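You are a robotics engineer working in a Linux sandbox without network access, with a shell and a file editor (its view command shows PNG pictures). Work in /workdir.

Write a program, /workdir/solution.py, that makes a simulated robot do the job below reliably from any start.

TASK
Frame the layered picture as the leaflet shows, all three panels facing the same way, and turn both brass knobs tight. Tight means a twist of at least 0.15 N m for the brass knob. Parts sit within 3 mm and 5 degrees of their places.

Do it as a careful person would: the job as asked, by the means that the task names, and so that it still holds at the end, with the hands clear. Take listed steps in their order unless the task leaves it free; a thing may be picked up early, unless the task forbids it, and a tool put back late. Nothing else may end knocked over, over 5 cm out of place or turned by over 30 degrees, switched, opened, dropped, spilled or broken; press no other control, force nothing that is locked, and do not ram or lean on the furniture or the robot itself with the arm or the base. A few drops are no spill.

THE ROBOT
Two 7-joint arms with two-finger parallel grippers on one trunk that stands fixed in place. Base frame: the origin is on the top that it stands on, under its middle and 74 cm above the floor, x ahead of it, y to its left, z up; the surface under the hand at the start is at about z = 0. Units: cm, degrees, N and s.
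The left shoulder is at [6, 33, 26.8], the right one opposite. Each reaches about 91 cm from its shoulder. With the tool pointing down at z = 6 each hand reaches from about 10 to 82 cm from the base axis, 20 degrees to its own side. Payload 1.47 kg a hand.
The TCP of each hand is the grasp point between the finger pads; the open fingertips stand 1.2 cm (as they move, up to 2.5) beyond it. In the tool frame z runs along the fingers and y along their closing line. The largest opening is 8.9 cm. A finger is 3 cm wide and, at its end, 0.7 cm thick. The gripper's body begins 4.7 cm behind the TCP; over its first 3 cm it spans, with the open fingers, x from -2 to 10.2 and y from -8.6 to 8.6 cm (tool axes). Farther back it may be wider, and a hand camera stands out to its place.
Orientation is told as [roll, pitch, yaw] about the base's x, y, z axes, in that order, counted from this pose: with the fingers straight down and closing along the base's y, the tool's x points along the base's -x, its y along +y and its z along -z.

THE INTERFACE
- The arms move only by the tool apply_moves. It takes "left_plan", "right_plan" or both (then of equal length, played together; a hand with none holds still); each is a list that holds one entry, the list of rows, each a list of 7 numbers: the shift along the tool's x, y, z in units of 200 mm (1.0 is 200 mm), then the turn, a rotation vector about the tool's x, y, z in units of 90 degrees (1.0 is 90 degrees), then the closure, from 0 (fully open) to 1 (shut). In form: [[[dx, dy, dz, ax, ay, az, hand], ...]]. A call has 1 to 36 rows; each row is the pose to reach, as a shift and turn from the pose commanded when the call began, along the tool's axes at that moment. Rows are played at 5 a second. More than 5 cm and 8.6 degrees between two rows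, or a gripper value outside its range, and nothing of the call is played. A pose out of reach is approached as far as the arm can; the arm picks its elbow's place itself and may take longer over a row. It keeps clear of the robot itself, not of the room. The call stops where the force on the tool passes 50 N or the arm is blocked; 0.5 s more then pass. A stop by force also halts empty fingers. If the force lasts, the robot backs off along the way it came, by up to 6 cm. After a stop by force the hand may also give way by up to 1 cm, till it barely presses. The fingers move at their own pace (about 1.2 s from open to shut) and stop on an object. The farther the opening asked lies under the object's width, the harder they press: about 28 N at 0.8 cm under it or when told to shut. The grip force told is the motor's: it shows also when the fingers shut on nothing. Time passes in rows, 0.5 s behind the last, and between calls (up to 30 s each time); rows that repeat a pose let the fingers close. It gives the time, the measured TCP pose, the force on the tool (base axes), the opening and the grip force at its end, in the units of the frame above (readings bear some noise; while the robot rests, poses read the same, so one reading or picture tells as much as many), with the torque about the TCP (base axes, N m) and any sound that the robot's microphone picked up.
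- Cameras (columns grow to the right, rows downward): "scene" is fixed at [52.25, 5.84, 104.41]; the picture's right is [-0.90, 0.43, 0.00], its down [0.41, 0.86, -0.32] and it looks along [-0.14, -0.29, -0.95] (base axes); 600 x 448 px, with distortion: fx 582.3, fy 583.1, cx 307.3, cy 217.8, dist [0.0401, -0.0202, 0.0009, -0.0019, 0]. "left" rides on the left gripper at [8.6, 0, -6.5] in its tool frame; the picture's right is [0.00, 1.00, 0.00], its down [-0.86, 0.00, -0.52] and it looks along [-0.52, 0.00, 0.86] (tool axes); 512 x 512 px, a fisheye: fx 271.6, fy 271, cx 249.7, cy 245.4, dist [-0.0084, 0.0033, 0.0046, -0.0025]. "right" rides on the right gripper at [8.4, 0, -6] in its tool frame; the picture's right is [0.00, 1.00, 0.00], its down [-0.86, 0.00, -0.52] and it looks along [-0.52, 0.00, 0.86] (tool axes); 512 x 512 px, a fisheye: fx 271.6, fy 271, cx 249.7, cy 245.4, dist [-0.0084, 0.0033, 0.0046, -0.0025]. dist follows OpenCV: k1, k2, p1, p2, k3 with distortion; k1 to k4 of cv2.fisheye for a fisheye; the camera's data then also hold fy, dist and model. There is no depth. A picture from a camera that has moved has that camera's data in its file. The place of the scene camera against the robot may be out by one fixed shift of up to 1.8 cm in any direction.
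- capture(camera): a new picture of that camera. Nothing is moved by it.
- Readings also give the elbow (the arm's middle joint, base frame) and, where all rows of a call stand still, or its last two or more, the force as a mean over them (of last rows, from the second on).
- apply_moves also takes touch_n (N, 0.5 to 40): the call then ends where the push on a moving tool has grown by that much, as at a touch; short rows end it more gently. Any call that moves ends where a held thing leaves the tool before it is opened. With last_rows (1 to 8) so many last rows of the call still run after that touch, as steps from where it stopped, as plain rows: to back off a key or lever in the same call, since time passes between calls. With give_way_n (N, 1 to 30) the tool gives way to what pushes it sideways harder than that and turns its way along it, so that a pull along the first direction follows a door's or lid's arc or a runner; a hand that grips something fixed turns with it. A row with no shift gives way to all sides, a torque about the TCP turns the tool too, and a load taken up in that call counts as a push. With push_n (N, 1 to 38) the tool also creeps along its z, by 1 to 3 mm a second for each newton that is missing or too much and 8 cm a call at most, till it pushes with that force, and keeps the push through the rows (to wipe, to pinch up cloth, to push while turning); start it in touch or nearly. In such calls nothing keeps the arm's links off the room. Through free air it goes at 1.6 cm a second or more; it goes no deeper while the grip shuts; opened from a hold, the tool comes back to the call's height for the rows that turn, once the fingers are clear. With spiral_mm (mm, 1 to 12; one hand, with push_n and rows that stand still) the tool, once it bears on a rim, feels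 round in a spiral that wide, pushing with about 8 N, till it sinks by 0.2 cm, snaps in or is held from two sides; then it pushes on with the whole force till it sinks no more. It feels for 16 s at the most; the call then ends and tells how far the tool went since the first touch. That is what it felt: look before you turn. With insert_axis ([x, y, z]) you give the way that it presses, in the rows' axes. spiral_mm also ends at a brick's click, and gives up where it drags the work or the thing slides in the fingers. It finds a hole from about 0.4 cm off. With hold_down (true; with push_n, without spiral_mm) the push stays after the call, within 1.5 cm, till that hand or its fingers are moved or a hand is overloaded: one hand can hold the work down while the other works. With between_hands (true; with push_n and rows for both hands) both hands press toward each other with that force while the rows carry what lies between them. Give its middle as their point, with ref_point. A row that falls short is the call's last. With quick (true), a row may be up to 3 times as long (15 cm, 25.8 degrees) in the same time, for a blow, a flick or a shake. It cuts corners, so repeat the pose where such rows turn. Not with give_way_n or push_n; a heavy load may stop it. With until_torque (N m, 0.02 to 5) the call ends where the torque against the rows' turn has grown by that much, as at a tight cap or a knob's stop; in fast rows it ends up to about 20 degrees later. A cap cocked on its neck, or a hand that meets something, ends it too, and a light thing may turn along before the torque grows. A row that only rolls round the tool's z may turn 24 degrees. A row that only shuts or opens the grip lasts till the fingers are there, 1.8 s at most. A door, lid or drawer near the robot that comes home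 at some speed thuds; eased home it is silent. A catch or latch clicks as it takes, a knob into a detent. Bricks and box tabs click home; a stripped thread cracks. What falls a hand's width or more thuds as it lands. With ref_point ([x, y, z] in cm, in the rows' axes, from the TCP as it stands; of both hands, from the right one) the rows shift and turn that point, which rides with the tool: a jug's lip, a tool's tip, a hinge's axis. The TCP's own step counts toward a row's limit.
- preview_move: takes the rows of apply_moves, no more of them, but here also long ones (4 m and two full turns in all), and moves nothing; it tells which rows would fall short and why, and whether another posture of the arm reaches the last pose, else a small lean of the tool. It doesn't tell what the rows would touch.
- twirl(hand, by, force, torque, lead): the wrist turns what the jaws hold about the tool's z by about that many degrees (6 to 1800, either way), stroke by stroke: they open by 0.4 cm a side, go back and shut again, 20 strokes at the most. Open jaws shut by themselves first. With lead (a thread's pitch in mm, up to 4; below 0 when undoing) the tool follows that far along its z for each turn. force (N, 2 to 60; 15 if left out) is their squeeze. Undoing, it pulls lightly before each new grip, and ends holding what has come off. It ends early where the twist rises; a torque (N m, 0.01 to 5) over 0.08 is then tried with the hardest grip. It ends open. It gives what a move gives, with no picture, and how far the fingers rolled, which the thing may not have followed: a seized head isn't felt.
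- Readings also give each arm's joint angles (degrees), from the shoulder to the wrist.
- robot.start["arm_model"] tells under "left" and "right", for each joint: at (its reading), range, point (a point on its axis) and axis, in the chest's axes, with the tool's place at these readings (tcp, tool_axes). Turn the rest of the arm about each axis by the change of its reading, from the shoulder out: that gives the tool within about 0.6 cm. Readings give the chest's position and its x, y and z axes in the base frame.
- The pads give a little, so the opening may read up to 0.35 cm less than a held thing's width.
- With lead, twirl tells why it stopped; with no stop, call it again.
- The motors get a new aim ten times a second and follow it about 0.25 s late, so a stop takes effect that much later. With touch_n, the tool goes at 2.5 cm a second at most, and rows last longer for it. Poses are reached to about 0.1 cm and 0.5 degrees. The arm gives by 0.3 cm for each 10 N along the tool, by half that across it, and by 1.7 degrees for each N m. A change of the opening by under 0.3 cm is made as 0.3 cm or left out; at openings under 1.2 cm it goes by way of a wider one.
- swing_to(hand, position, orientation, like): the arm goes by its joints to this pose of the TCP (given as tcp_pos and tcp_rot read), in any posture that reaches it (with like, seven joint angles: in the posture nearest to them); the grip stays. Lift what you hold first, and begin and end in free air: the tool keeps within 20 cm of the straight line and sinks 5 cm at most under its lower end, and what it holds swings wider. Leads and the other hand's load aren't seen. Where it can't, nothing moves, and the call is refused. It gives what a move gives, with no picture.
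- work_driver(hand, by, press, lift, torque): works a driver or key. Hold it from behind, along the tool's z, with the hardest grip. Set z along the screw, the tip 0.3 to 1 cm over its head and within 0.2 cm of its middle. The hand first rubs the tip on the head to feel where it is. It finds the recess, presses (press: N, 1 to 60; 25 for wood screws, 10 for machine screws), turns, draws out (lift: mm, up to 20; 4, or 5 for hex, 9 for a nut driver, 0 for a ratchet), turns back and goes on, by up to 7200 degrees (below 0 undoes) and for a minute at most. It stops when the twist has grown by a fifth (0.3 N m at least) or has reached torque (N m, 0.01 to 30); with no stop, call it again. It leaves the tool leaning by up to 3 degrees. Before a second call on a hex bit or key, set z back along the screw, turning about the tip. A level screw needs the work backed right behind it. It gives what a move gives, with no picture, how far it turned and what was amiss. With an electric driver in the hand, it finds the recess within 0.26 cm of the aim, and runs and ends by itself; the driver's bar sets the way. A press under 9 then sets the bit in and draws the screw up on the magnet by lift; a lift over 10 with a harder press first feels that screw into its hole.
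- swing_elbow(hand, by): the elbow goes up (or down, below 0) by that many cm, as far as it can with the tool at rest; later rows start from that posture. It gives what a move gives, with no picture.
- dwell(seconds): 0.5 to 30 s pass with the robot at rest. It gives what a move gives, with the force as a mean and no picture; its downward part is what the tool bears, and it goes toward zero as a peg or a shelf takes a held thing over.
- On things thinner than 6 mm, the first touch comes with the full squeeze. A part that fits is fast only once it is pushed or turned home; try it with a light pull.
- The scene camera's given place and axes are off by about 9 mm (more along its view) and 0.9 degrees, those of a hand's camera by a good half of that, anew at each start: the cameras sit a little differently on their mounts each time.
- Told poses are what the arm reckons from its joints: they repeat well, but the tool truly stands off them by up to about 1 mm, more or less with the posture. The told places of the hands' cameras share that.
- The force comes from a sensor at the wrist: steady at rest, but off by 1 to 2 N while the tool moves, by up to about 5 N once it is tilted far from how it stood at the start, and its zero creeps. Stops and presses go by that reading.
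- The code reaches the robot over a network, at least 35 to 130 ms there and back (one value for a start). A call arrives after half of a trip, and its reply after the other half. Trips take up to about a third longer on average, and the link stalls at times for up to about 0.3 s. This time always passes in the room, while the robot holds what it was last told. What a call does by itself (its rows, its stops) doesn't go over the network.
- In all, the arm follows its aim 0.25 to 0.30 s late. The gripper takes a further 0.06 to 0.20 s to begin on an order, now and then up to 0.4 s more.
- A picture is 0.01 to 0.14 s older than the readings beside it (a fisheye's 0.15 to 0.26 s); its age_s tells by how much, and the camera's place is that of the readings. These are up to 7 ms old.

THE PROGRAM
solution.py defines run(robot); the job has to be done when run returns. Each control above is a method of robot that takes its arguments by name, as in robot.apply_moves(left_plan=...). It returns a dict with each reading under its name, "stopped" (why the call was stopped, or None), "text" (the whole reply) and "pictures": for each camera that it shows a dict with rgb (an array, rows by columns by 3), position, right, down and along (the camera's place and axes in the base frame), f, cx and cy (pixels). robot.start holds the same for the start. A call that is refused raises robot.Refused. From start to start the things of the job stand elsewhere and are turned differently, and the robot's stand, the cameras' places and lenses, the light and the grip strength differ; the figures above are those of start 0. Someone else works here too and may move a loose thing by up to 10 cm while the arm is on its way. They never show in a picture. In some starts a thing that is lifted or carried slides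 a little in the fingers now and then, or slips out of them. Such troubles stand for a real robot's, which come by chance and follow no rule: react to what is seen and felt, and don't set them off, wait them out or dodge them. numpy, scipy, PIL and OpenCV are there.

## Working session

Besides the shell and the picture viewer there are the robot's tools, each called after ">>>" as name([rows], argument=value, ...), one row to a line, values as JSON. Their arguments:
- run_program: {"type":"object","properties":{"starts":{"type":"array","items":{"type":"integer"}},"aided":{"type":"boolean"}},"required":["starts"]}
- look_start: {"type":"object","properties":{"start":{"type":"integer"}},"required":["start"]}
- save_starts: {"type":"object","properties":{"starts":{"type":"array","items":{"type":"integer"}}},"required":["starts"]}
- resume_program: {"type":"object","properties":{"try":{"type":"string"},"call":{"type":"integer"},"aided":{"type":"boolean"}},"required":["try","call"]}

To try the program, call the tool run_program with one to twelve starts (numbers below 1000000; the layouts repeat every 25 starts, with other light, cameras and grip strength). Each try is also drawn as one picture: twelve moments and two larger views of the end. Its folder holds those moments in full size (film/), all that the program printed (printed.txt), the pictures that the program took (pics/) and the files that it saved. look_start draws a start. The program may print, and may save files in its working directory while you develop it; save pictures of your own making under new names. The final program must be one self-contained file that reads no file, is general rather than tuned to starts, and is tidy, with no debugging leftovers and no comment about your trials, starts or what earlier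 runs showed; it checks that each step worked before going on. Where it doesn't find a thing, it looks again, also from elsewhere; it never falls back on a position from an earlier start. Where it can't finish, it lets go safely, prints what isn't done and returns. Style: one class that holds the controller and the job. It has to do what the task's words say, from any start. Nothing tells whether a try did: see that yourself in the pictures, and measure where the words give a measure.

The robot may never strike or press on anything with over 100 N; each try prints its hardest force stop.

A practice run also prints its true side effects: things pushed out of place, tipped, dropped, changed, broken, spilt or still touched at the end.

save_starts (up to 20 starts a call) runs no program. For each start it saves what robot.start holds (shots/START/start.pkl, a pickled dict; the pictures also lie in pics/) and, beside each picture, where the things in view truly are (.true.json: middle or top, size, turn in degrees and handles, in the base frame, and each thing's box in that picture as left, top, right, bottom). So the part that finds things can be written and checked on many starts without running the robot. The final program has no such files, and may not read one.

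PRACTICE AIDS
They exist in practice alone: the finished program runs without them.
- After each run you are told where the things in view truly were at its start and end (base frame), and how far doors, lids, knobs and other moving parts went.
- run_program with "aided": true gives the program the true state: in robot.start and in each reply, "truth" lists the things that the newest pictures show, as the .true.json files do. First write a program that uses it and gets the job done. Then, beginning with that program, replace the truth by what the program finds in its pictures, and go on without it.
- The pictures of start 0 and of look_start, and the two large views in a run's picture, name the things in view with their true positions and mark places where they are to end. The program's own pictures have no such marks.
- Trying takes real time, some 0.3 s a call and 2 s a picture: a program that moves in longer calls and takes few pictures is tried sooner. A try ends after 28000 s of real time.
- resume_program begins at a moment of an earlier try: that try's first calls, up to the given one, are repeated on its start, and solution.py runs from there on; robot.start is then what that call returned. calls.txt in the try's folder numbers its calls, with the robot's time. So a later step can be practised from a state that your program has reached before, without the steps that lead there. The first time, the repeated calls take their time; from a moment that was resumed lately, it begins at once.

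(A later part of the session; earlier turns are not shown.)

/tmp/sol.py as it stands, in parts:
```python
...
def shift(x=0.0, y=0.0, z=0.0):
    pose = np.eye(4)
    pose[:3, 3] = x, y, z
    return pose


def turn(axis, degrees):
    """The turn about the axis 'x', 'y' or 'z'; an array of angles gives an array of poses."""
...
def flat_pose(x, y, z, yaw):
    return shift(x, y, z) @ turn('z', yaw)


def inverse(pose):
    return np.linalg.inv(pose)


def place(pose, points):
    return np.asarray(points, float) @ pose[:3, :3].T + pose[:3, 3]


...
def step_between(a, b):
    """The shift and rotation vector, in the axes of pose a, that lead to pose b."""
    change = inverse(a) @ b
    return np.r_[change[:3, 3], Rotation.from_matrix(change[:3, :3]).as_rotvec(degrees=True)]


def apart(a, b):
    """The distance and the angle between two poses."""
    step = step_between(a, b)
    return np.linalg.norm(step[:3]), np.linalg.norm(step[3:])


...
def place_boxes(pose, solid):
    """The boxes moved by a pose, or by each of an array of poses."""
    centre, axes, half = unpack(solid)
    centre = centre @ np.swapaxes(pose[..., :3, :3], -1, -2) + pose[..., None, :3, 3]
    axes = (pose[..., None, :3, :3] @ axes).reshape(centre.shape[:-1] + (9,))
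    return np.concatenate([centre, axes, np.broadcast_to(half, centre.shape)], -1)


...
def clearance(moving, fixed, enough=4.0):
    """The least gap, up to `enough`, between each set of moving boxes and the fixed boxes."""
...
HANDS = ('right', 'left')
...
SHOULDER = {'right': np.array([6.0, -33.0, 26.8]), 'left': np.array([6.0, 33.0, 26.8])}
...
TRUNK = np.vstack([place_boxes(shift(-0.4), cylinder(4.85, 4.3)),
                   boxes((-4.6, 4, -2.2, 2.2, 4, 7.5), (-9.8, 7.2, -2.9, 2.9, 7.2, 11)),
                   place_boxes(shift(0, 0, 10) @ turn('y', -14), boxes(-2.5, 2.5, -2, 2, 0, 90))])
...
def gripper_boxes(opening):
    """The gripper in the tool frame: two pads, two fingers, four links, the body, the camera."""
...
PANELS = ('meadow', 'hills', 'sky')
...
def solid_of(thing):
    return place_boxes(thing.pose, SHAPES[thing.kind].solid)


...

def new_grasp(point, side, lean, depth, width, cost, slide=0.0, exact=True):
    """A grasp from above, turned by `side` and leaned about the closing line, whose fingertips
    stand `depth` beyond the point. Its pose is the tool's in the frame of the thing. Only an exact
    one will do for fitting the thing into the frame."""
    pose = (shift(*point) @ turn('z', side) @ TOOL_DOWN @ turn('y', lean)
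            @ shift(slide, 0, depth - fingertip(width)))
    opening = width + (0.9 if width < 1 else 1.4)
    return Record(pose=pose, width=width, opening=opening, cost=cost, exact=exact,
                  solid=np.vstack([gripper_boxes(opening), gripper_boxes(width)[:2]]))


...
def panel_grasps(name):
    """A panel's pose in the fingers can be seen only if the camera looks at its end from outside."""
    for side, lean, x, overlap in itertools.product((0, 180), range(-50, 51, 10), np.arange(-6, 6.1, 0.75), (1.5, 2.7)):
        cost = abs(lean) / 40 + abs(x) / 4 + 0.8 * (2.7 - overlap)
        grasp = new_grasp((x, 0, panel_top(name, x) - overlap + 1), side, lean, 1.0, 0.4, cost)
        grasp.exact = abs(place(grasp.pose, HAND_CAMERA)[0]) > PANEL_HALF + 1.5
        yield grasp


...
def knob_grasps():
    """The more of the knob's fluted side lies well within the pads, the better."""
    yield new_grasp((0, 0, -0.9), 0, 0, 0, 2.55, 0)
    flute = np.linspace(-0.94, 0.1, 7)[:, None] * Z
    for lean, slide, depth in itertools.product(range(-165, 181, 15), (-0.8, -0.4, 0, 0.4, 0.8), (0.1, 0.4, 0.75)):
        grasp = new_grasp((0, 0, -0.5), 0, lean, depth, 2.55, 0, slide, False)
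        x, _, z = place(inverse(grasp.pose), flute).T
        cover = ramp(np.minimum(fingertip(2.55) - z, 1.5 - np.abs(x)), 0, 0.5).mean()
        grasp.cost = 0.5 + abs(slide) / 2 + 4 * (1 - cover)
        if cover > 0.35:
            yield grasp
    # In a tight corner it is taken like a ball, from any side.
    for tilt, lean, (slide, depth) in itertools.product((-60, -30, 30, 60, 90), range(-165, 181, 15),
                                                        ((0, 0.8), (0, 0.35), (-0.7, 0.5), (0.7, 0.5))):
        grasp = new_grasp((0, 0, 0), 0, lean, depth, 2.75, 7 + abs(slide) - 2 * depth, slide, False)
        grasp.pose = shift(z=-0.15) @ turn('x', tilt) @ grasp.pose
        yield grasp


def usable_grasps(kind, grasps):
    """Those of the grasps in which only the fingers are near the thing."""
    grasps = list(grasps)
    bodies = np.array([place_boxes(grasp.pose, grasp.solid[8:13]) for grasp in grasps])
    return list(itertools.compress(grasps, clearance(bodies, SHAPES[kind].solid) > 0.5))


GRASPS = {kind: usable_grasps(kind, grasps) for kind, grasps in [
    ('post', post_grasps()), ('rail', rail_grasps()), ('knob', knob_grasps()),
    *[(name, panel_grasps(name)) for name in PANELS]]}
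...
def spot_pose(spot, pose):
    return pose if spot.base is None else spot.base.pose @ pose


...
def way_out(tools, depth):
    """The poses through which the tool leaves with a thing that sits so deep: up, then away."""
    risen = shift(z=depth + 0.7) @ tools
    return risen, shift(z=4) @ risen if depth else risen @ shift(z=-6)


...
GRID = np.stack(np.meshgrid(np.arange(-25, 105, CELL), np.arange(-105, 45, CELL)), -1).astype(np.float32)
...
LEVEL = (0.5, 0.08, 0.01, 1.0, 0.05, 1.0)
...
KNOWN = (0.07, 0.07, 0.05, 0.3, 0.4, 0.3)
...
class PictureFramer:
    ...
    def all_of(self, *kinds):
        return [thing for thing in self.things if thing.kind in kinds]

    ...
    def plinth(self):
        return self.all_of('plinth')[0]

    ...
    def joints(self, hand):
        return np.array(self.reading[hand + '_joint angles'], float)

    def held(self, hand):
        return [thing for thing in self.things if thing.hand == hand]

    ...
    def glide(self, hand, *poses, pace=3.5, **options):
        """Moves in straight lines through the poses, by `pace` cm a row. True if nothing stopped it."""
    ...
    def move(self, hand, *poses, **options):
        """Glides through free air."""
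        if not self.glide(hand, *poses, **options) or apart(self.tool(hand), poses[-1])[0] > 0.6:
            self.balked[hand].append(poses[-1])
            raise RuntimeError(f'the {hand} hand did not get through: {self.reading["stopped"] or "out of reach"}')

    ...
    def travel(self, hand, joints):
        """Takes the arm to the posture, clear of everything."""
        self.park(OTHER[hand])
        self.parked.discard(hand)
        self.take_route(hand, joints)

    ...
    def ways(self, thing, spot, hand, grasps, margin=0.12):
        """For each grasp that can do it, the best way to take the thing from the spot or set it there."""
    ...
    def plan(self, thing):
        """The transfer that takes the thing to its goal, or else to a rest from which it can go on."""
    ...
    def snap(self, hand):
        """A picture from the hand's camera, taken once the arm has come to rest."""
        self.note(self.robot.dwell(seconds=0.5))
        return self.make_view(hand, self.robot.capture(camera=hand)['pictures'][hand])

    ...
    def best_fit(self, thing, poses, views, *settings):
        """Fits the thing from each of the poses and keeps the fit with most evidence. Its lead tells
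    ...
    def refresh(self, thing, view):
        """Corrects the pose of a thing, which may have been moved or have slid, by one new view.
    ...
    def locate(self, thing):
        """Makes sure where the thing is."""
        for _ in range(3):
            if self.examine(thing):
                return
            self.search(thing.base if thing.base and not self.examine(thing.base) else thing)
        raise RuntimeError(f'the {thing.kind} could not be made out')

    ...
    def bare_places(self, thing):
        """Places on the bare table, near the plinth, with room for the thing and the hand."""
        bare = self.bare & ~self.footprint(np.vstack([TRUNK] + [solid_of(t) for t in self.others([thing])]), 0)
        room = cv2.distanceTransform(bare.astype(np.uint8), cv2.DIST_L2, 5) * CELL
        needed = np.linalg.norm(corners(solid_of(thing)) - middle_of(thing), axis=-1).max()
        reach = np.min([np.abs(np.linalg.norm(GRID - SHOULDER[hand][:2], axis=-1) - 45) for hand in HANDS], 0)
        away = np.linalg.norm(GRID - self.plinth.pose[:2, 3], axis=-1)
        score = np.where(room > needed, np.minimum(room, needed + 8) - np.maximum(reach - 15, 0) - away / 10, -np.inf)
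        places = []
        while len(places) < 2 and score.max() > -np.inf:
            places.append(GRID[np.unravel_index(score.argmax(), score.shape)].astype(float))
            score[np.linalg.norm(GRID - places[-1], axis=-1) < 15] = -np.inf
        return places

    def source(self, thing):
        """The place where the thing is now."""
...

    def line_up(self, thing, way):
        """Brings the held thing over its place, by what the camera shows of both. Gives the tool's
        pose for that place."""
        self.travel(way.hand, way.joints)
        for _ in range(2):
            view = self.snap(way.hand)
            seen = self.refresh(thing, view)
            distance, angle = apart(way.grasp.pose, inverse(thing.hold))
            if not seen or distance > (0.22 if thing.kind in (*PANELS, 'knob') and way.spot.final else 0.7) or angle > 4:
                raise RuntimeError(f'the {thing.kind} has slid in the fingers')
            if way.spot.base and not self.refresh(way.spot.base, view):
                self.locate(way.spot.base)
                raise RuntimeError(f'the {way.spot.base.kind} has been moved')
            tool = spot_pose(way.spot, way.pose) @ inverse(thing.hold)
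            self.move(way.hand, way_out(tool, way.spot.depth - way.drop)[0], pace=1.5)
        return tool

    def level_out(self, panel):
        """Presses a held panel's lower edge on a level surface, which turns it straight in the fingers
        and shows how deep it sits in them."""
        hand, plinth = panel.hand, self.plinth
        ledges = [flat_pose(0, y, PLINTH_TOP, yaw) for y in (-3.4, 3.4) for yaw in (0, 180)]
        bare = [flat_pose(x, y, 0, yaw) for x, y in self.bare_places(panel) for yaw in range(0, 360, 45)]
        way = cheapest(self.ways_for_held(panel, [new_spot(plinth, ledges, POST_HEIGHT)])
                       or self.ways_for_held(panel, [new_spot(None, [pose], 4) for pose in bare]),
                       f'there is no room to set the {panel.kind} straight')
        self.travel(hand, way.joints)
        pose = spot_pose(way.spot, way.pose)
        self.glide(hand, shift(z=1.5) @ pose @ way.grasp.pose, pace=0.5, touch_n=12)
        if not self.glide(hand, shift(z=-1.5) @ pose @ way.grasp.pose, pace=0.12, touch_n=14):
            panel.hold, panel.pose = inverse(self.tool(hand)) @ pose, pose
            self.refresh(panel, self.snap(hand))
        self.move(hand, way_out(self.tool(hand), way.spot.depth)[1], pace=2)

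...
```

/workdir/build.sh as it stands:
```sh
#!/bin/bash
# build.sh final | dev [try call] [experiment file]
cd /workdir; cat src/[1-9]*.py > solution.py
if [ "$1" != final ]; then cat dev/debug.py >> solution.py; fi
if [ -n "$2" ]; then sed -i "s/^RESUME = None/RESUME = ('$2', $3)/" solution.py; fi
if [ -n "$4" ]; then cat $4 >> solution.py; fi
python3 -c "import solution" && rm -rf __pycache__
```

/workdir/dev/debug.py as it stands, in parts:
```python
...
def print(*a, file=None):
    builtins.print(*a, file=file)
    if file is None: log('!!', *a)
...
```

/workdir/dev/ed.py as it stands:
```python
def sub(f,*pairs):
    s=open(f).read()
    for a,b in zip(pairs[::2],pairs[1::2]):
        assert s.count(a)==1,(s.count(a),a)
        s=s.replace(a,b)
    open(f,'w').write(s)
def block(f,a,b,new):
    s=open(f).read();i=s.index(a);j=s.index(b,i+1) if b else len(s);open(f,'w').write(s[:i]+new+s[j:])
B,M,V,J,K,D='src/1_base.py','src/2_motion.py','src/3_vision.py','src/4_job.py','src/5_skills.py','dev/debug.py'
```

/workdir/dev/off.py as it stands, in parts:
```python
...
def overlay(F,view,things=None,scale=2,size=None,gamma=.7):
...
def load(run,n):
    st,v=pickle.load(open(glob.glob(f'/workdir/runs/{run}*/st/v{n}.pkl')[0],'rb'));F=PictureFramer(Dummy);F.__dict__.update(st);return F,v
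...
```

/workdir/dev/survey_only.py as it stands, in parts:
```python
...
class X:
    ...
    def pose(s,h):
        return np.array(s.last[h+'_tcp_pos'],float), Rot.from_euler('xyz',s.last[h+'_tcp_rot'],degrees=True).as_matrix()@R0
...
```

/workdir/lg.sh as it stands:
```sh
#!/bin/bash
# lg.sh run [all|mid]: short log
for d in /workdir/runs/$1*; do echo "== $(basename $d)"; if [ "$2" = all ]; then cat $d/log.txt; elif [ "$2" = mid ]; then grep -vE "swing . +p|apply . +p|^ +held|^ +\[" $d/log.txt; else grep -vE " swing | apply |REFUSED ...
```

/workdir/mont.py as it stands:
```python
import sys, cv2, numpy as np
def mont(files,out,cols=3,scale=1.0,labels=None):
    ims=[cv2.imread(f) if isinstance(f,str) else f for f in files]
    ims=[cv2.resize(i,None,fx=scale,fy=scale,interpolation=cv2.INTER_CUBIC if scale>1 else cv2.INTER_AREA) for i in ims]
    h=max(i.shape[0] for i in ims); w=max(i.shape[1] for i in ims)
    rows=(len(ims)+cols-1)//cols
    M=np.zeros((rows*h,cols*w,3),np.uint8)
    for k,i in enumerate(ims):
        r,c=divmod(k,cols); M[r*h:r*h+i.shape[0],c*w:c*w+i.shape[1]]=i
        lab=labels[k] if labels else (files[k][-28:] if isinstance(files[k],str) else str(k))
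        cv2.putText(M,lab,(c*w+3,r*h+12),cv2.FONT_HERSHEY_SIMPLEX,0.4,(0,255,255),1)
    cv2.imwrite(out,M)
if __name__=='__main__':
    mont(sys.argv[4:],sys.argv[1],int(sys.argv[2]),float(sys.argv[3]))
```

```bash
cd /workdir && ./lg.sh 024_start320 all | grep -v held | grep -B5 -A1 "Trying again" | cut -c1-210 | head -90
```

```text
 #57 t86 apply r p[17.09 -1.89 12.] F[.2 -.3 -1.1] w4.59 
 #57 put post final=True cost2.1 lean90 [-33. 44. -1. 99. 43. 120 -156.]
 #58 t90 swing r p[42.59 -37.6 25.] F[1.3 0 -.8] w4.59 
 #59 t91 apply r p[42.66 -37.63 15.03] F[.9 .3 -.8] w4.59 
 #61 ref post m0.69 seen61 [.11 .09 -.71 .22 -.58 .16] err[.04 -.06 -.22] tilt .5/0
!! Trying again: the post has slid in the fingers.
 #61 put post final=True cost2.0 lean90 [-33. 42. -2. 99. 43. 121. -156.]
--
 #111 t156 apply r {'touch_n': 5} p[9.01 -6.96 12.82] F[0 .1 0] w6.05 
 #112 t158 apply r p[9.01 -6.96 12.83] F[-.2 -.3 0] w4.59 
 #113 t160 apply r {'touch_n': 15} p[8.98 -6.91 15.08] F[-.2 -.3 -1.2] w4.59 
 #114 t162 apply r p[8.99 -6.97 19.01] F[-.1 .1 -1.3] w4.59 
 #114 put post final=True cost0.2 lean15 [20 -26. -3. 147. 16. 60 -100]
!! Trying again: the post slipped out of the fingers.
 #116 t165 apply r p[11.95 -6.83 24.03] F[-.1 -.2 -.3] w0.0 
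--
 #297 t439 swing r p[39.85 -30.17 28.35] F[-.3 -.1 -.3] w0.41 
 #299 ref hills m0.50 seen58 [.05 0 0 .04 0 -.1] err[-.04 .1 -.02] tilt .3/0
 #299 ref plinth m0.69 seen123 [-.05 -.02 0 0 .01 0] err[.04 -.04 .03] tilt .0/0
 #300 t442 apply r p[39.98 -30.28 24.42] F[-.4 0 -.2] w0.41 
 #302 ref hills m0.48 seen63 [-1.13 0 0 -.12 0 -.02] err[.38 -.93 -.04] tilt .4/0
!! Trying again: the hills has slid in the fingers.
 #302 level_out
--
 #311 t468 swing r p[39.95 -30.37 28.43] F[.1 -.1 -.4] w0.41 
 #313 ref hills m0.50 seen58 [-.08 -.01 0 -.05 -.01 -.04] err[.01 .08 0] tilt .1/0
 #313 ref plinth m0.69 seen125 [-.01 -.01 0 0 .01 -.02] err[.05 -.05 .02] tilt .1/0
 #314 t471 apply r p[39.98 -30.29 24.45] F[-.5 .2 0] w0.41 
 #316 ref hills m0.50 seen63 [-1.08 -.01 0 -.18 0 .02] err[.28 -.94 .04] tilt .2/0
!! Trying again: the hills has slid in the fingers.
 #316 level_out
--
 #357 t548 apply r p[60.03 -45.54 19.18] F[0 0 -.6] w0.41 
 #357 put sky final=True cost0.3 lean10 [-1. -28. 2. 128. 10 84. 69.]
 #358 t550 swing r p[37.83 -28.49 37.13] F[-.1 -.2 -.5] w0.41 
 #359 t552 apply r p[37.86 -28.48 32.16] F[0 0 -.5] w0.41 
 #361 ref sky False m0.34 seen68 [-.08 -.11 0 -.39 .01 -.15] err[.07 -.34 2.19] tilt .3/0
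!! Trying again: the sky has slid in the fingers.
 #361 level_out
 #362 t554 swing r p[35.94 -29.11 32.22] F[-.3 -.3 -.2] w0.41 
 #363 t561 apply r {'touch_n': 12} p[36.27 -29.06 17.13] F[-.6 1.3 10.7] w0.41 
 #364 t568 apply r {'touch_n': 14} p[36.18 -29.19 14.12] F[-1.8 -1.9 23.1] w0.41 
 #365 t570 apply r p[35.87 -29.14 30.16] F[.1 -.5 -.6] w0.41 
!! Trying again: the right hand did not get through: out of reach.
 #365 level_out
--
 #367 t575 swing r p[41.7 -25.06 37.25] F[0 .2 -.7] w0.41 
 #368 t576 apply r p[41.76 -25.07 32.19] F[-.4 .2 -.7] w0.41 
 #369 t583 apply r {'touch_n': 12} p[41.76 -25.06 16.5] F[-.3 .2 -.5] w0.41 
 #370 t589 apply r {'touch_n': 14} p[41.9 -25.06 14.13] F[-2.5 -2. 12.2] w0.41 
 #371 t592 apply r p[41.69 -25.02 30.72] F[-.2 .1 -.6] w0.41 
!! Trying again: the right hand did not get through: out of reach.
 #371 level_out
--
 #373 t596 swing r p[42.36 -26.74 37.26] F[-.2 .1 -.7] w0.41 
 #374 t598 apply r p[42.37 -26.79 32.3] F[.2 .1 -.7] w0.41 
 #375 t605 apply r {'touch_n': 12} p[42.43 -26.75 16.53] F[0 -.2 -.4] w0.41 
 #376 t610 apply r {'touch_n': 14} p[42.52 -26.73 14.14] F[-2.5 .9 12.2] w0.41 
 #377 t613 apply r p[42.38 -26.78 30.73] F[-.2 .1 -.9] w0.41 
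!! Trying again: the right hand did not get through: out of reach.
 #377 level_out
--
 #474 t775 apply l p[5.38 7.73 9.47] F[-1. -1.2 0] w3.94 
 #476 ref knob m0.68 seen15 [0 -.02 -.03 -.01 0 0] err[-.02 -.16 .06] tilt 94.0/90
 #477 t777 apply l p[5.27 7.75 9.44] F[-.9 -1.4 .1] w3.94 
 #478 t779 apply l {'touch_n': 5} p[5.36 6.76 6.71] F[-1.1 -1.2 .3] w3.94 left hand out of reach, approached as far as the arm can=row 7 (row 7: the arm would meet the robot's body; short by .3 cm and .0 degree
 #479 t780 apply l p[5.3 7.83 9.36] F[-1.1 -1. -.3] w3.94 
!! Trying again: the fingers met something on their way to the knob.
 #480 t783 apply l p[5.26 7.94 29.34] F[-1. -1.2 .2] w3.94 
```

```bash
cd /workdir && grep -A14 "#361 level_out" runs/024_start320/log.txt | cut -c1-260; grep -A22 "#377 level_out" runs/024_start320/log.txt | cut -c1-200; grep -E "^ *(363|364|370)\b" runs/024_start320/calls.txt | cut -c1-400; grep -B3 -A22 "slipped out" runs/024_start320/log.txt | grep -v held| cut -c1-160;  ./lg.sh 024_start320 | sed -n '/slipped out/,/INSTALL meadow/p' | cut -c1-170
```

```text
 #361 level_out
   #362 t554 swing r  p[ 35.94 -29.11  32.22] F[-0.3 -0.3 -0.2] w0.41  
         held err[ 0.13 -0.28  2.15] tilt 0.2/0
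   #363 t561 apply r {'touch_n': 12} p[ 36.27 -29.06  17.13] F[-0.6  1.3 10.7] w0.41  
         held err[ 0.28 -0.2   2.16] tilt 0.3/1
   #364 t568 apply r {'touch_n': 14} p[ 36.18 -29.19  14.12] F[-1.8 -1.9 23.1] w0.41  
         held err[ 0.21 -0.34 -0.85] tilt 0.5/0
   #365 t570 apply r  p[ 35.87 -29.14  30.16] F[ 0.1 -0.5 -0.6] w0.41  
         held err[ 0.14 -0.39 -0.81] tilt 0.1/0
!! Trying again: the right hand did not get through: out of reach.
 #365 level_out
   #366 t571 apply r  p[ 35.83 -29.07  35.03] F[ 0.1  0.2 -0.5] w0.41  
         held err[ 0.19 -0.34 -0.84] tilt 0.3/1
   #367 t575 swing r  p[ 41.7  -25.06  37.25] F[ 0.   0.2 -0.7] w0.41  
         held err[-0.06  0.18 -0.82] tilt 0.2/0
 #377 level_out
   #378 t614 apply r  p[ 42.34 -26.91  35.63] F[-0.1 -0.1 -0.4] w0.41  
         held err[ 0.12 -0.36 -0.84] tilt 0.1/0
   #379 t618 swing r  p[ 35.36 -27.34  37.24] F[ 0.   0.  -0.9] w0.41  
         held err[-0.11  0.18 -0.82] tilt 0.3/0
   #380 t619 apply r  p[ 35.37 -27.31  32.22] F[-0.2 -0.2 -1. ] w0.41  
         held err[-0.1   0.21 -0.74] tilt 0.3/0
   #381 t626 apply r {'touch_n': 12} p[ 35.37 -27.37  16.48] F[ 0.   0.1 -0.7] w0.41  
         held err[-0.01  0.26 -0.78] tilt 0.2/0
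   #382 t632 apply r {'touch_n': 14} p[ 35.45 -27.32  14.16] F[-0.1 -0.5  0.3] w0.41  STOP stopped in row 26 (right hand): touch
         held err[-0.05  0.21 -0.81] tilt 0.2/0
         held err[-0.16  0.21  0.02] tilt 0.1/0
  #384 refresh sky True m0.63 seen68 [ 0.27  0.08  0.01 -0.24  0.02  0.35] err[ 0.03 -0.01  0.02] tilt 0.2/0
   #385 t636 apply r  p[ 35.24 -27.41  31.29] F[-0.1  0.  -0.9] w0.41  
         held err[ 0.06 -0.04  0.06] tilt 0.0/0
 #385 put sky final=True cost6.1 lean10 [  0. -28.   0. 129.  10.  83.  69.]
   #386 t640 swing r  p[ 38.02 -28.69  31.37] F[ 0.4 -0.4 -1.1] w0.41  
         held err[ 0.11 -0.05  0.04] tilt 0.0/0
         held err[ 0.02 -0.06  0.06] tilt 0.0/0
  #388 refresh sky True m0.54 seen68 [-0.01  0.04  0.    0.19  0.01  0.05] err[ 0.   -0.08  0.06] tilt 0.2/0
  #388 refresh plinth True m0.59 seen145 [-0.05  0.01 -0.   -0.    0.   -0.2 ] err[ 0.08 -0.04  0.03] tilt 0.1/0
   #389 t643 apply r  p[ 37.95 -28.74  27.39] F[ 0.1 -0.1 -0.8] w0.41  
         held err[ 0.05 -0.11  0.06] tilt 0.1/0
363 561.0 s apply_moves
364 567.8 s apply_moves
370 589.1 s apply_moves
 #114 put post final=True cost0.2 lean15 [  20.  -26.   -3.  147.   16.   60. -100.]
!! Trying again: the post slipped out of the fingers.
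   #116 t165 apply r  p[11.95 -6.83 24.03] F[-0.1 -0.2 -0.3] w0.0  
   #117 t166 swing r  p[18.1  -1.5  22.75] F[ 0.4 -0.2 -0.5] w0.0  
   #120 t169 apply r  p[18.05 -1.53 37.79] F[-0.1  0.  -0.4] w0.0  
   #121 t171 swing r  p[ -1.88 -15.18  39.8 ] F[-0.1 -0.2 -0.2] w0.0  
   #122 t173 apply r  p[ -1.8  -15.23  19.77] F[-0.1  0.4  0. ] w0.0  
 #124 examine post False m0.17 lead3.5 [12.05 -7.14  8.31] err[ 1.85 -0.14  0.01] tilt 0.4/0
   #125 t178 apply r  p[ -1.82 -15.27  49.86] F[-0.1  0.1 -0.3] w0.0  
   #126 t181 swing r  p[ 27.59 -23.63  52.23] F[-0.2  0.  -0.2] w0.0  
   #127 t184 swing r  p[ 15.55 -59.35  55.05] F[ 0.1 -0.1 -0.2] w0.0  
   #128 t185 apply r  p[ 15.62 -59.29  39.97] F[ 0.1  0.3 -0.4] w0.0  
   #129 t188 swing l  p[50.13 22.88 33.25] F[-0.2 -0.5  0.1] w8.87  
   #130 t189 swing l  p[ 39.02 -16.16  18.24] F[-0.5 -0.5 -0.1] w8.87  
   #133 t195 swing l  p[ 32.97 -18.79  13.5 ] F[-0.2 -0.2  0.2] w8.87  
   #136 t197 apply l  p[ 33.04 -18.8   18.53] F[-0.4 -0.1 -0.1] w8.87  
   #137 t200 swing l  p[ 31.32 -31.75  14.33] F[-0.4 -0.4  0. ] w8.87  
   #140 t205 swing l  p[ 39.58 -17.41  13.54] F[-0.4 -0.5  0.3] w8.87  
 calibrated left [ 8.56  0.04 -6.21] err[-0.02  0.05  0.  ] tilt 0.0/0
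   #143 t208 apply l  p[ 39.59 -17.33  33.53] F[-0.4 -0.9 -0.4] w8.87  
   #144 t209 swing l  p[ 28.88 -15.85  32.66] F[-0.6 -0.3 -0.1] w8.87  
   #145 t211 swing l  p[48.33 -4.32 39.59] F[-0.7 -1.1  0.2] w8.87  
   #146 t213 swing l  p[13.03 -9.42 29.87] F[-0.6 -0.5  0.2] w8.87  
   #149 t216 swing l  p[42.35 -1.79 34.94] F[-0.6 -0.7 -0.2] w8.87  
!! Trying again: the post slipped out of the fingers.
 #124 examine post False m0.17 lead3.5 [12.05 -7.14 8.31] err[1.85 -.14 .01] tilt .4/0
 calibrated left [8.56 .04 -6.21] err[-.02 .05 0] tilt .0/0
 #152 find_again post 2 [19.2 30.68 3.51] err[9. 37.68 -4.79] tilt 91.3/0
 #158 examine post False m0.05 lead0.7 [19.2 30.68 3.51] err[9. 37.68 -4.79] tilt 91.3/0
 #164 find_again post 2 False [19.2 30.68 3.51] err[9. 37.68 -4.79] tilt 91.3/0
 #170 find_again post 4 False [19.2 30.68 3.51] err[9. 37.68 -4.79] tilt 91.3/0
 #202 find_again post 13 [10.17 -7.02 8.25] err[-.03 -.02 -.05] tilt .2/0
 #208 examine post m0.76 lead16.1 [10.3 -6.97 8.3] err[.1 .03 0] tilt .2/0
 #208 pick post right cost0.5 lean15 [97. -31. -6. 150 -14. 72. 142.] grasp [.41 0 11.3] [-.26 0 -.97]
 #213 ref post m0.77 seen39 [.01 .01 0 0 0 0] err[.08 .03 0] tilt .2/0
 #218 put post final=True cost0.2 lean15 [20 -26. -2. 147. 16. 60 -100]
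 #221 ref post m0.67 seen43 [.02 -.01 .06 .27 .19 .01] err[.06 -.03 .01] tilt .2/0
 #221 ref plinth m0.80 seen61 [-.02 -.05 0 0 0 -.07] err[.04 .05 0] tilt .0/0
 #224 ref post m0.78 seen43 [0 .01 .01 .07 -.04 .01] err[.06 -.13 .02] tilt .2/0
 #224 ref plinth m0.85 seen58 [-.04 .02 0 0 0 .03] err[.03 .01 0] tilt .0/0
 #240 examine post m0.88 lead15.0 [35.61 -18.18 9.61] err[.01 -.08 .01] tilt .2/0
#240 INSTALL meadow t352
```

```bash
cd /workdir && ./lg.sh 024_start306 | sed -n '/INSTALL hills/,/INSTALL sky/p' | grep -v plinth | cut -c1-150; ./lg.sh 024_start321 | sed -n '/INSTALL hills/,/INSTALL sky/p' | grep -v plinth| cut -c1-150; cat > dev/t9.py <<'EOF'
exec(open('/workdir/dev/off.py').read())
ims=[]
F,v=load('024_start320',302);t=F.held('right')[0]
ims.append(overlay(F,v,[t],2.5,(420,900)))
b=t.pose
for x in np.arange(-1.5,1.6,.25):
    f=F.best_fit(t,[b@shift(x)],[v],(8,5,3,2,1.5),LEVEL);print(x,step_between(b,f.pose),round(f.match,2),round(f.evidence,1),round(f.seen))
f=F.best_fit(t,[b],[v],(5,3,2,1.5),np.minimum(LEVEL,KNOWN));print('near',step_between(b,f.pose),round(f.match,2),round(f.evidence,1),round(f.seen))
t.pose=b;F.refresh(t,v)
ims.append(overlay(F,v,[t],2.5,(420,900)))
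t.pose=b;F.find_edges=lambda *a:None
ims.append(overlay(F,v,[t],2.5,(420,900)))
cv2.imwrite('/workdir/v/a.png',np.hstack(ims))
EOF
python3 dev/t9.py
```

```text
#198 INSTALL hills t290
 #204 examine hills m0.66 lead0.5 [62.18 -36.21 5.39] err[-.02 .09 -.01] tilt .1/0
 #204 pick hills right cost1.1 lean0 [-9. 27. 4. 92. -2. 60 40] grasp [-3.75 0 8.52] [0 0 -1.]
 #207 ref rack m0.60 seen208 [.02 .02 .02 0 0 -.03] err[-.02 -.11 .03] tilt .0/0
 #212 put hills final=True cost1.2 lean0 [16. -29. 7. 134. 4. 74. 151.]
 #216 ref hills m0.53 seen46 [.04 -.07 0 -.03 0 .07] err[.25 .1 -.08] tilt .3/0
 #219 ref hills m0.51 seen52 [-1.49 0 0 -.16 0 .04] err[-.73 -1.02 -.01] tilt .3/0
!! Trying again: the hills has slid in the fingers.
 #219 level_out
 #224 ref hills m0.73 seen46 [1.48 .01 0 .05 .03 -.24] err[-.06 -.1 -.04] tilt .2/0
 #225 put hills final=True cost1.2 lean0 [15. -29. 8. 134. 4. 74. 151.]
 #228 ref hills m0.54 seen46 [-.02 .01 0 .05 0 -.03] err[.17 .17 -.02] tilt .1/0
 #231 ref hills m0.49 seen52 [-1.49 .01 0 -.1 0 .01] err[-.74 -1.04 .03] tilt .2/0
!! Trying again: the hills has slid in the fingers.
 #231 level_out
 #236 ref hills m0.73 seen46 [1.43 .01 0 -.01 .02 -.21] err[-.03 -.11 -.02] tilt .1/0
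 #237 put hills final=True cost1.2 lean0 [15. -29. 8. 134. 4. 74. 151.]
 #240 ref hills m0.53 seen46 [-.02 0 0 .01 0 0] err[.23 .06 -.05] tilt .1/0
 #243 ref hills m0.50 seen49 [-1.05 0 0 -.15 0 -.03] err[-.42 -.74 0] tilt .1/0
!! Trying again: the hills has slid in the fingers.
 #243 level_out
 #248 ref hills m0.72 seen46 [1.02 0 0 .02 .03 -.09] err[-.06 -.2 -.02] tilt .1/0
 #249 put hills final=True cost1.2 lean0 [15. -29. 8. 134. 4. 74. 151.]
 #252 ref hills m0.54 seen46 [-.03 0 0 -.01 0 -.01] err[.26 .13 -.03] tilt .1/0
 #255 ref hills m0.51 seen49 [-.99 0 0 -.11 0 -.02] err[-.42 -.6 .01] tilt .1/0
!! Trying again: the hills has slid in the fingers.
 #255 level_out
 #260 ref hills m0.71 seen46 [.98 .01 0 -.08 .03 -.03] err[-.02 -.17 -.02] tilt .1/0
 #261 put hills final=True cost1.2 lean0 [15. -29. 8. 134. 4. 74. 151.]
 #264 ref hills m0.54 seen46 [-.03 0 0 -.01 0 -.02] err[.28 .08 -.05] tilt .2/0
 #267 ref hills m0.44 seen47 [-.07 0 0 .02 -.01 -.03] err[.15 .06 .02] tilt .2/0
 #281 examine hills m0.66 lead0.0 [38.7 -16.01 7.26] err[.1 .09 .06] tilt .5/0
#281 INSTALL sky t456
#182 INSTALL hills t273
 #189 examine hills m0.63 lead49.0 [66.8 -38.88 5.42] err[0 .12 .02] tilt .3/0
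 #189 pick hills right cost1.2 lean10 [-11. 31. 7. 88. -14. 56. 62.] grasp [-3.5 0 8.5] [-.17 0 -.98]
 #192 ref rack m0.69 seen182 [.03 .02 0 0 0 .04] err[.01 .02 .04] tilt .0/0
 #197 put hills final=True cost1.5 lean10 [11. -28. 4. 133. 10 82. -132.]
 #201 ref hills m0.75 seen35 [-1.11 -.01 0 -.14 .01 -.23] err[-.62 .48 .53] tilt .3/5
!! Trying again: the hills has slid in the fingers.
 #201 level_out
 #207 ref hills m0.72 seen33 [1.18 .03 0 .45 .01 .12] err[-.17 .14 -.02] tilt .3/0
 #208 put hills final=True cost1.2 lean10 [10 -28. 4. 133. 10 82. -132.]
 #212 ref hills m0.73 seen33 [.01 0 0 -.01 .01 -.02] err[.12 -.05 -.05] tilt .1/0
 #215 ref hills m0.68 seen35 [-.76 .01 0 .03 -.01 .04] err[-.48 .4 .02] tilt .1/0
!! Trying again: the hills has slid in the fingers.
 #215 level_out
 #220 ref hills m0.62 seen41 [.75 -.08 0 .18 .01 .12] err[-.15 .09 -.02] tilt .2/0
 #221 put hills final=True cost1.2 lean10 [9. -28. 5. 133. 10 82. -132.]
 #225 ref hills m0.67 seen41 [-.01 -.01 0 -.1 .02 .02] err[.13 -.06 -.06] tilt .0/0
 #228 ref hills m0.58 seen41 [.01 0 0 .04 0 -.02] err[.2 -.05 -.03] tilt .0/0
 #243 examine hills m0.65 lead0.0 [37.71 -23.77 7.25] err[.11 -.17 .05] tilt .2/0
#243 INSTALL sky t392
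-1.5 [-1.13 -0.    0.   -0.11 -0.   -0.03] 0.48 8.5 63
-1.25 [-1.13 -0.    0.   -0.12  0.   -0.02] 0.49 9.4 63
-1.0 [-1.13 -0.    0.   -0.11 -0.   -0.04] 0.48 8.8 63
-0.75 [-1.13 -0.    0.   -0.1  -0.   -0.05] 0.48 9.0 63
-0.5 [-0.24 -0.    0.   -0.04  0.01 -0.03] 0.49 9.1 61
-0.25 [-0.24 -0.    0.   -0.04  0.01 -0.03] 0.49 9.2 61
0.0 [-0.24 -0.    0.   -0.03  0.   -0.06] 0.49 9.3 61
0.25 [ 0.1  -0.    0.    0.02  0.   -0.02] 0.39 2.8 58
0.5 [ 0.1  -0.    0.    0.02  0.   -0.02] 0.39 2.8 58
0.75 [ 0.1  -0.    0.    0.02  0.   -0.02] 0.39 2.8 58
1.0 [ 0.1  -0.    0.    0.01  0.   -0.02] 0.38 1.9 58
1.25 [ 0.5   0.    0.    0.11 -0.    0.02] 0.34 -0.0 57
1.5 [ 1.45  0.01  0.    0.35 -0.    0.12] 0.29 -3.0 51
near [-0.01  0.    0.    0.02  0.   -0.02] 0.39 2.5 58
```

View /workdir/v/a.png

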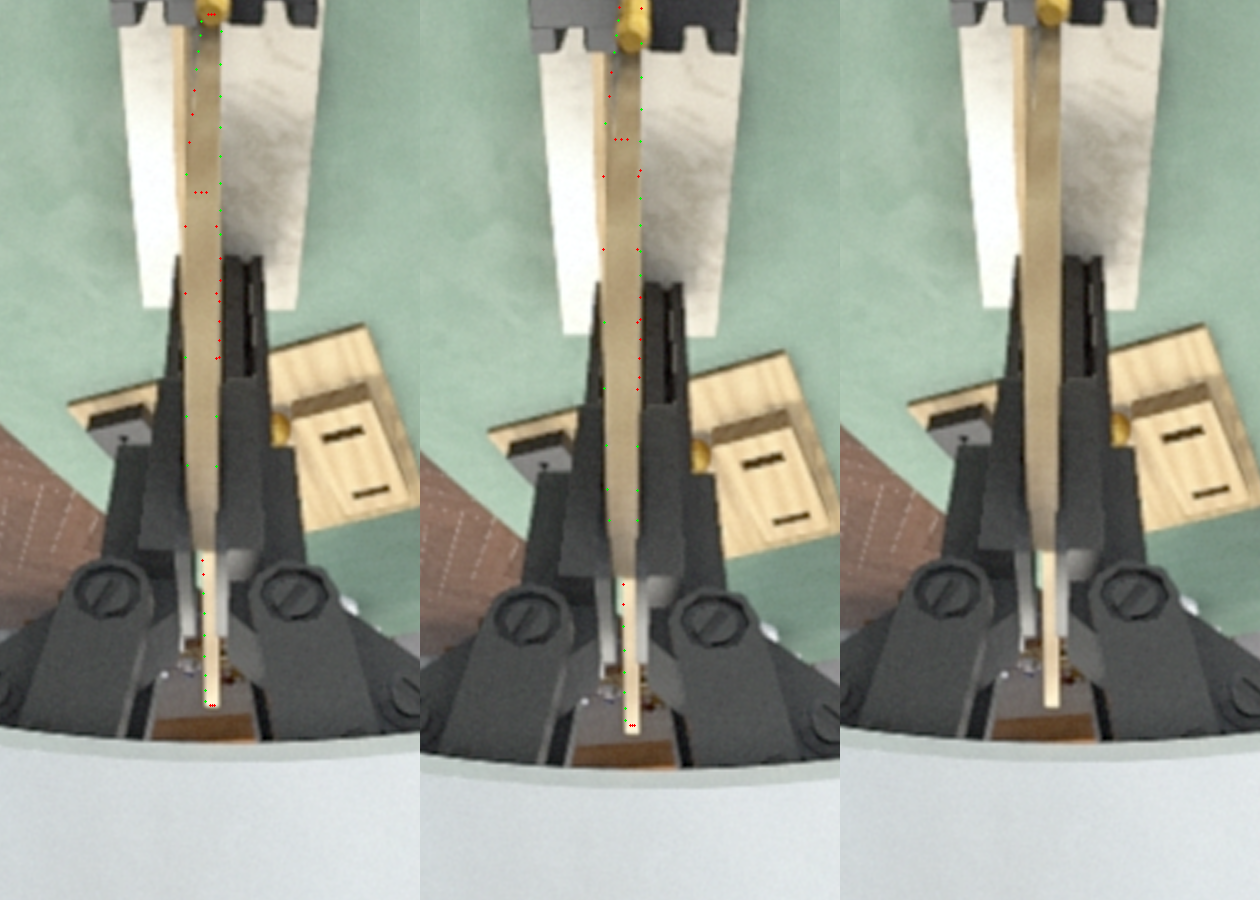

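```bash
cd /workdir && python3 - <<'EOF'
exec(open('/workdir/dev/ed.py').read())
block(K,"    def line_up(","    def level_out(",'''    def check_hold(self, thing, way, view):
        """Corrects a held thing's pose in the fingers by the view, and makes sure that it hasn't slid."""
        seen = self.refresh(thing, view)
        distance, angle = apart(way.grasp.pose, inverse(thing.hold))
        strict = thing.kind in (*PANELS, 'knob') and way.spot.final and not thing.misses
        if not seen or distance > (0.22 if strict else 0.7) or angle > 4:
            raise RuntimeError(f'the {thing.kind} has slid in the fingers')

    def line_up(self, thing, way):
        """Brings the held thing over its place, by what the camera shows of both. Gives the tool's
        pose for that place."""
        self.travel(way.hand, way.joints)
        for close in (False, True):
            view = self.snap(way.hand)
            # A panel's corner is hard to tell from a stud next to it; it is seen better while it is levelled.
            if thing.kind not in PANELS or not (close or thing.misses % 2):
                self.check_hold(thing, way, view)
            if way.spot.base and not self.refresh(way.spot.base, view):
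                self.locate(way.spot.base)
                raise RuntimeError(f'the {way.spot.base.kind} has been moved')
            tool = spot_pose(way.spot, way.pose) @ inverse(thing.hold)
            self.move(way.hand, way_out(tool, way.spot.depth - way.drop)[0], pace=1.5)
        return tool

''')
sub(K,'''        self.glide(hand, shift(z=1.5) @ pose @ way.grasp.pose, pace=0.5, touch_n=12)
        if not self.glide(hand, shift(z=-1.5) @ pose @ way.grasp.pose, pace=0.12, touch_n=14):
''','''        self.glide(hand, shift(z=3) @ pose @ way.grasp.pose, pace=0.5, touch_n=6)
        if not self.glide(hand, shift(z=-2.3) @ pose @ way.grasp.pose, pace=0.15, touch_n=13):
''')
block(B,"    # In a tight corner it is taken","def usable_grasps",'''    # In a tight corner it is taken like a ball, from any side; most finely graded from above.
    sides = itertools.product((-60, -30, 30, 60, 90), range(-165, 181, 15), [0], ((0, 0.8), (0, 0.35), (-0.7, 0.5), (0.7, 0.5)))
    above = itertools.product((-8, 0, 8), range(-40, 41, 8), range(0, 30, 5), ((-0.75, 0.35), (0.75, 0.35)))
    for tilt, lean, spin, (slide, depth) in (*sides, *above):
        grasp = new_grasp((0, 0, 0), 0, lean, depth, 2.75, 7 + abs(slide) - 2 * depth, slide, False, 0.8)
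        grasp.pose = flat_pose(0, 0, -0.15, spin) @ turn('x', tilt) @ grasp.pose
        yield grasp


''')
sub(B,"slide=0.0, exact=True):","slide=0.0, exact=True, spare=1.4):",
'''    opening = width + (0.9 if width < 1 else 1.4)
    return Record(pose=pose, width=width, opening=opening, cost=cost, exact=exact,
                  solid=np.vstack([gripper_boxes(opening), gripper_boxes(width)[:2]]))''',
'''    return Record(pose=pose, width=width, opening=width + spare, cost=cost, exact=exact,
                  solid=np.vstack([gripper_boxes(width + spare), gripper_boxes(width)[:2]]))''',
"side, lean, 1.0, 0.4, cost)","side, lean, 1.0, 0.4, cost, spare=0.9)")
sub(J,'''        away = np.linalg.norm(GRID - self.plinth.pose[:2, 3], axis=-1)
        score = np.where(room > needed, np.minimum(room, needed + 8) - np.maximum(reach - 15, 0) - away / 10, -np.inf)
''','''        near = np.min([np.linalg.norm(GRID - point[:2], axis=-1) for point in (0 * X, *SHOULDER.values())], 0)
        cost = (np.maximum(reach - 15, 0) + np.maximum(24 - near, 0)
                + np.linalg.norm(GRID - self.plinth.pose[:2, 3], axis=-1) / 10)
        score = np.where(room > needed, np.minimum(room, needed + 8) - cost, -np.inf)
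''')
EOF
cat > dev/t9.py <<'EOF'
exec(open('/workdir/dev/off.py').read())
for n in (812,824,836,848,860,878,884):
    F,v=load('024_start323',n)
    k=F.all_of('knob')[1];b=F.all_of('board')[0];t=time.time()
    try:
        T=F.plan(k);w=T.pick;S=place_boxes(k.pose@w.pose@w.grasp.pose,w.grasp.solid)[None]
        print(k.pose[:3,3],w.hand,round(T.cost,1),w.grasp.pose[:3,2],clearance(S,solid_of(b)),clearance(S,TRUNK),w.joints.round(),round(time.time()-t),[len(F.ways(k,F.source(k),h,GRASPS['knob'])) for h in HANDS])
    except RuntimeError as e: print(k.pose[:3,3],e)
EOF
python3 dev/t9.py
```

```text
[10.67  3.29  2.04] right 12.8 [ 0.28  0.13 -0.95] [0.18] [0.41] [ 75.  -4.  -4. 143.  23.  47.  85.] 7 [10, 10]
[10.65  3.27  2.07] right 12.8 [ 0.28  0.13 -0.95] [0.18] [0.41] [ 74.  -4.  -2. 143.  23.  48.  85.] 8 [14, 14]
[10.67  3.3   2.07] right 12.9 [ 0.28  0.13 -0.95] [0.14] [0.48] [ 68.  -3.   4. 143.  24.  48.  84.] 7 [12, 12]
[10.65  3.28  2.04] right 12.8 [ 0.28  0.13 -0.95] [0.17] [0.42] [ 73.  -4.  -1. 143.  23.  48.  85.] 5 [8, 8]
[10.65  3.24  2.07] right 12.9 [ 0.28  0.13 -0.95] [0.14] [0.44] [ 70.  -4.   2. 143.  24.  48.  84.] 5 [10, 10]
[10.66  3.26  2.03] right 12.9 [ 0.28  0.13 -0.95] [0.13] [0.46] [ 68.  -3.   3. 143.  24.  48.  84.] 5 [8, 8]
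[10.65  3.27  2.01] right 12.9 [ 0.28  0.13 -0.95] [0.12] [0.47] [ 66.  -3.   5. 143.  24.  48.  84.] 7 [12, 12]
```

```bash
cd /workdir && ./build.sh dev && cp -r src /tmp/src_027
```

```text
(no output)
```

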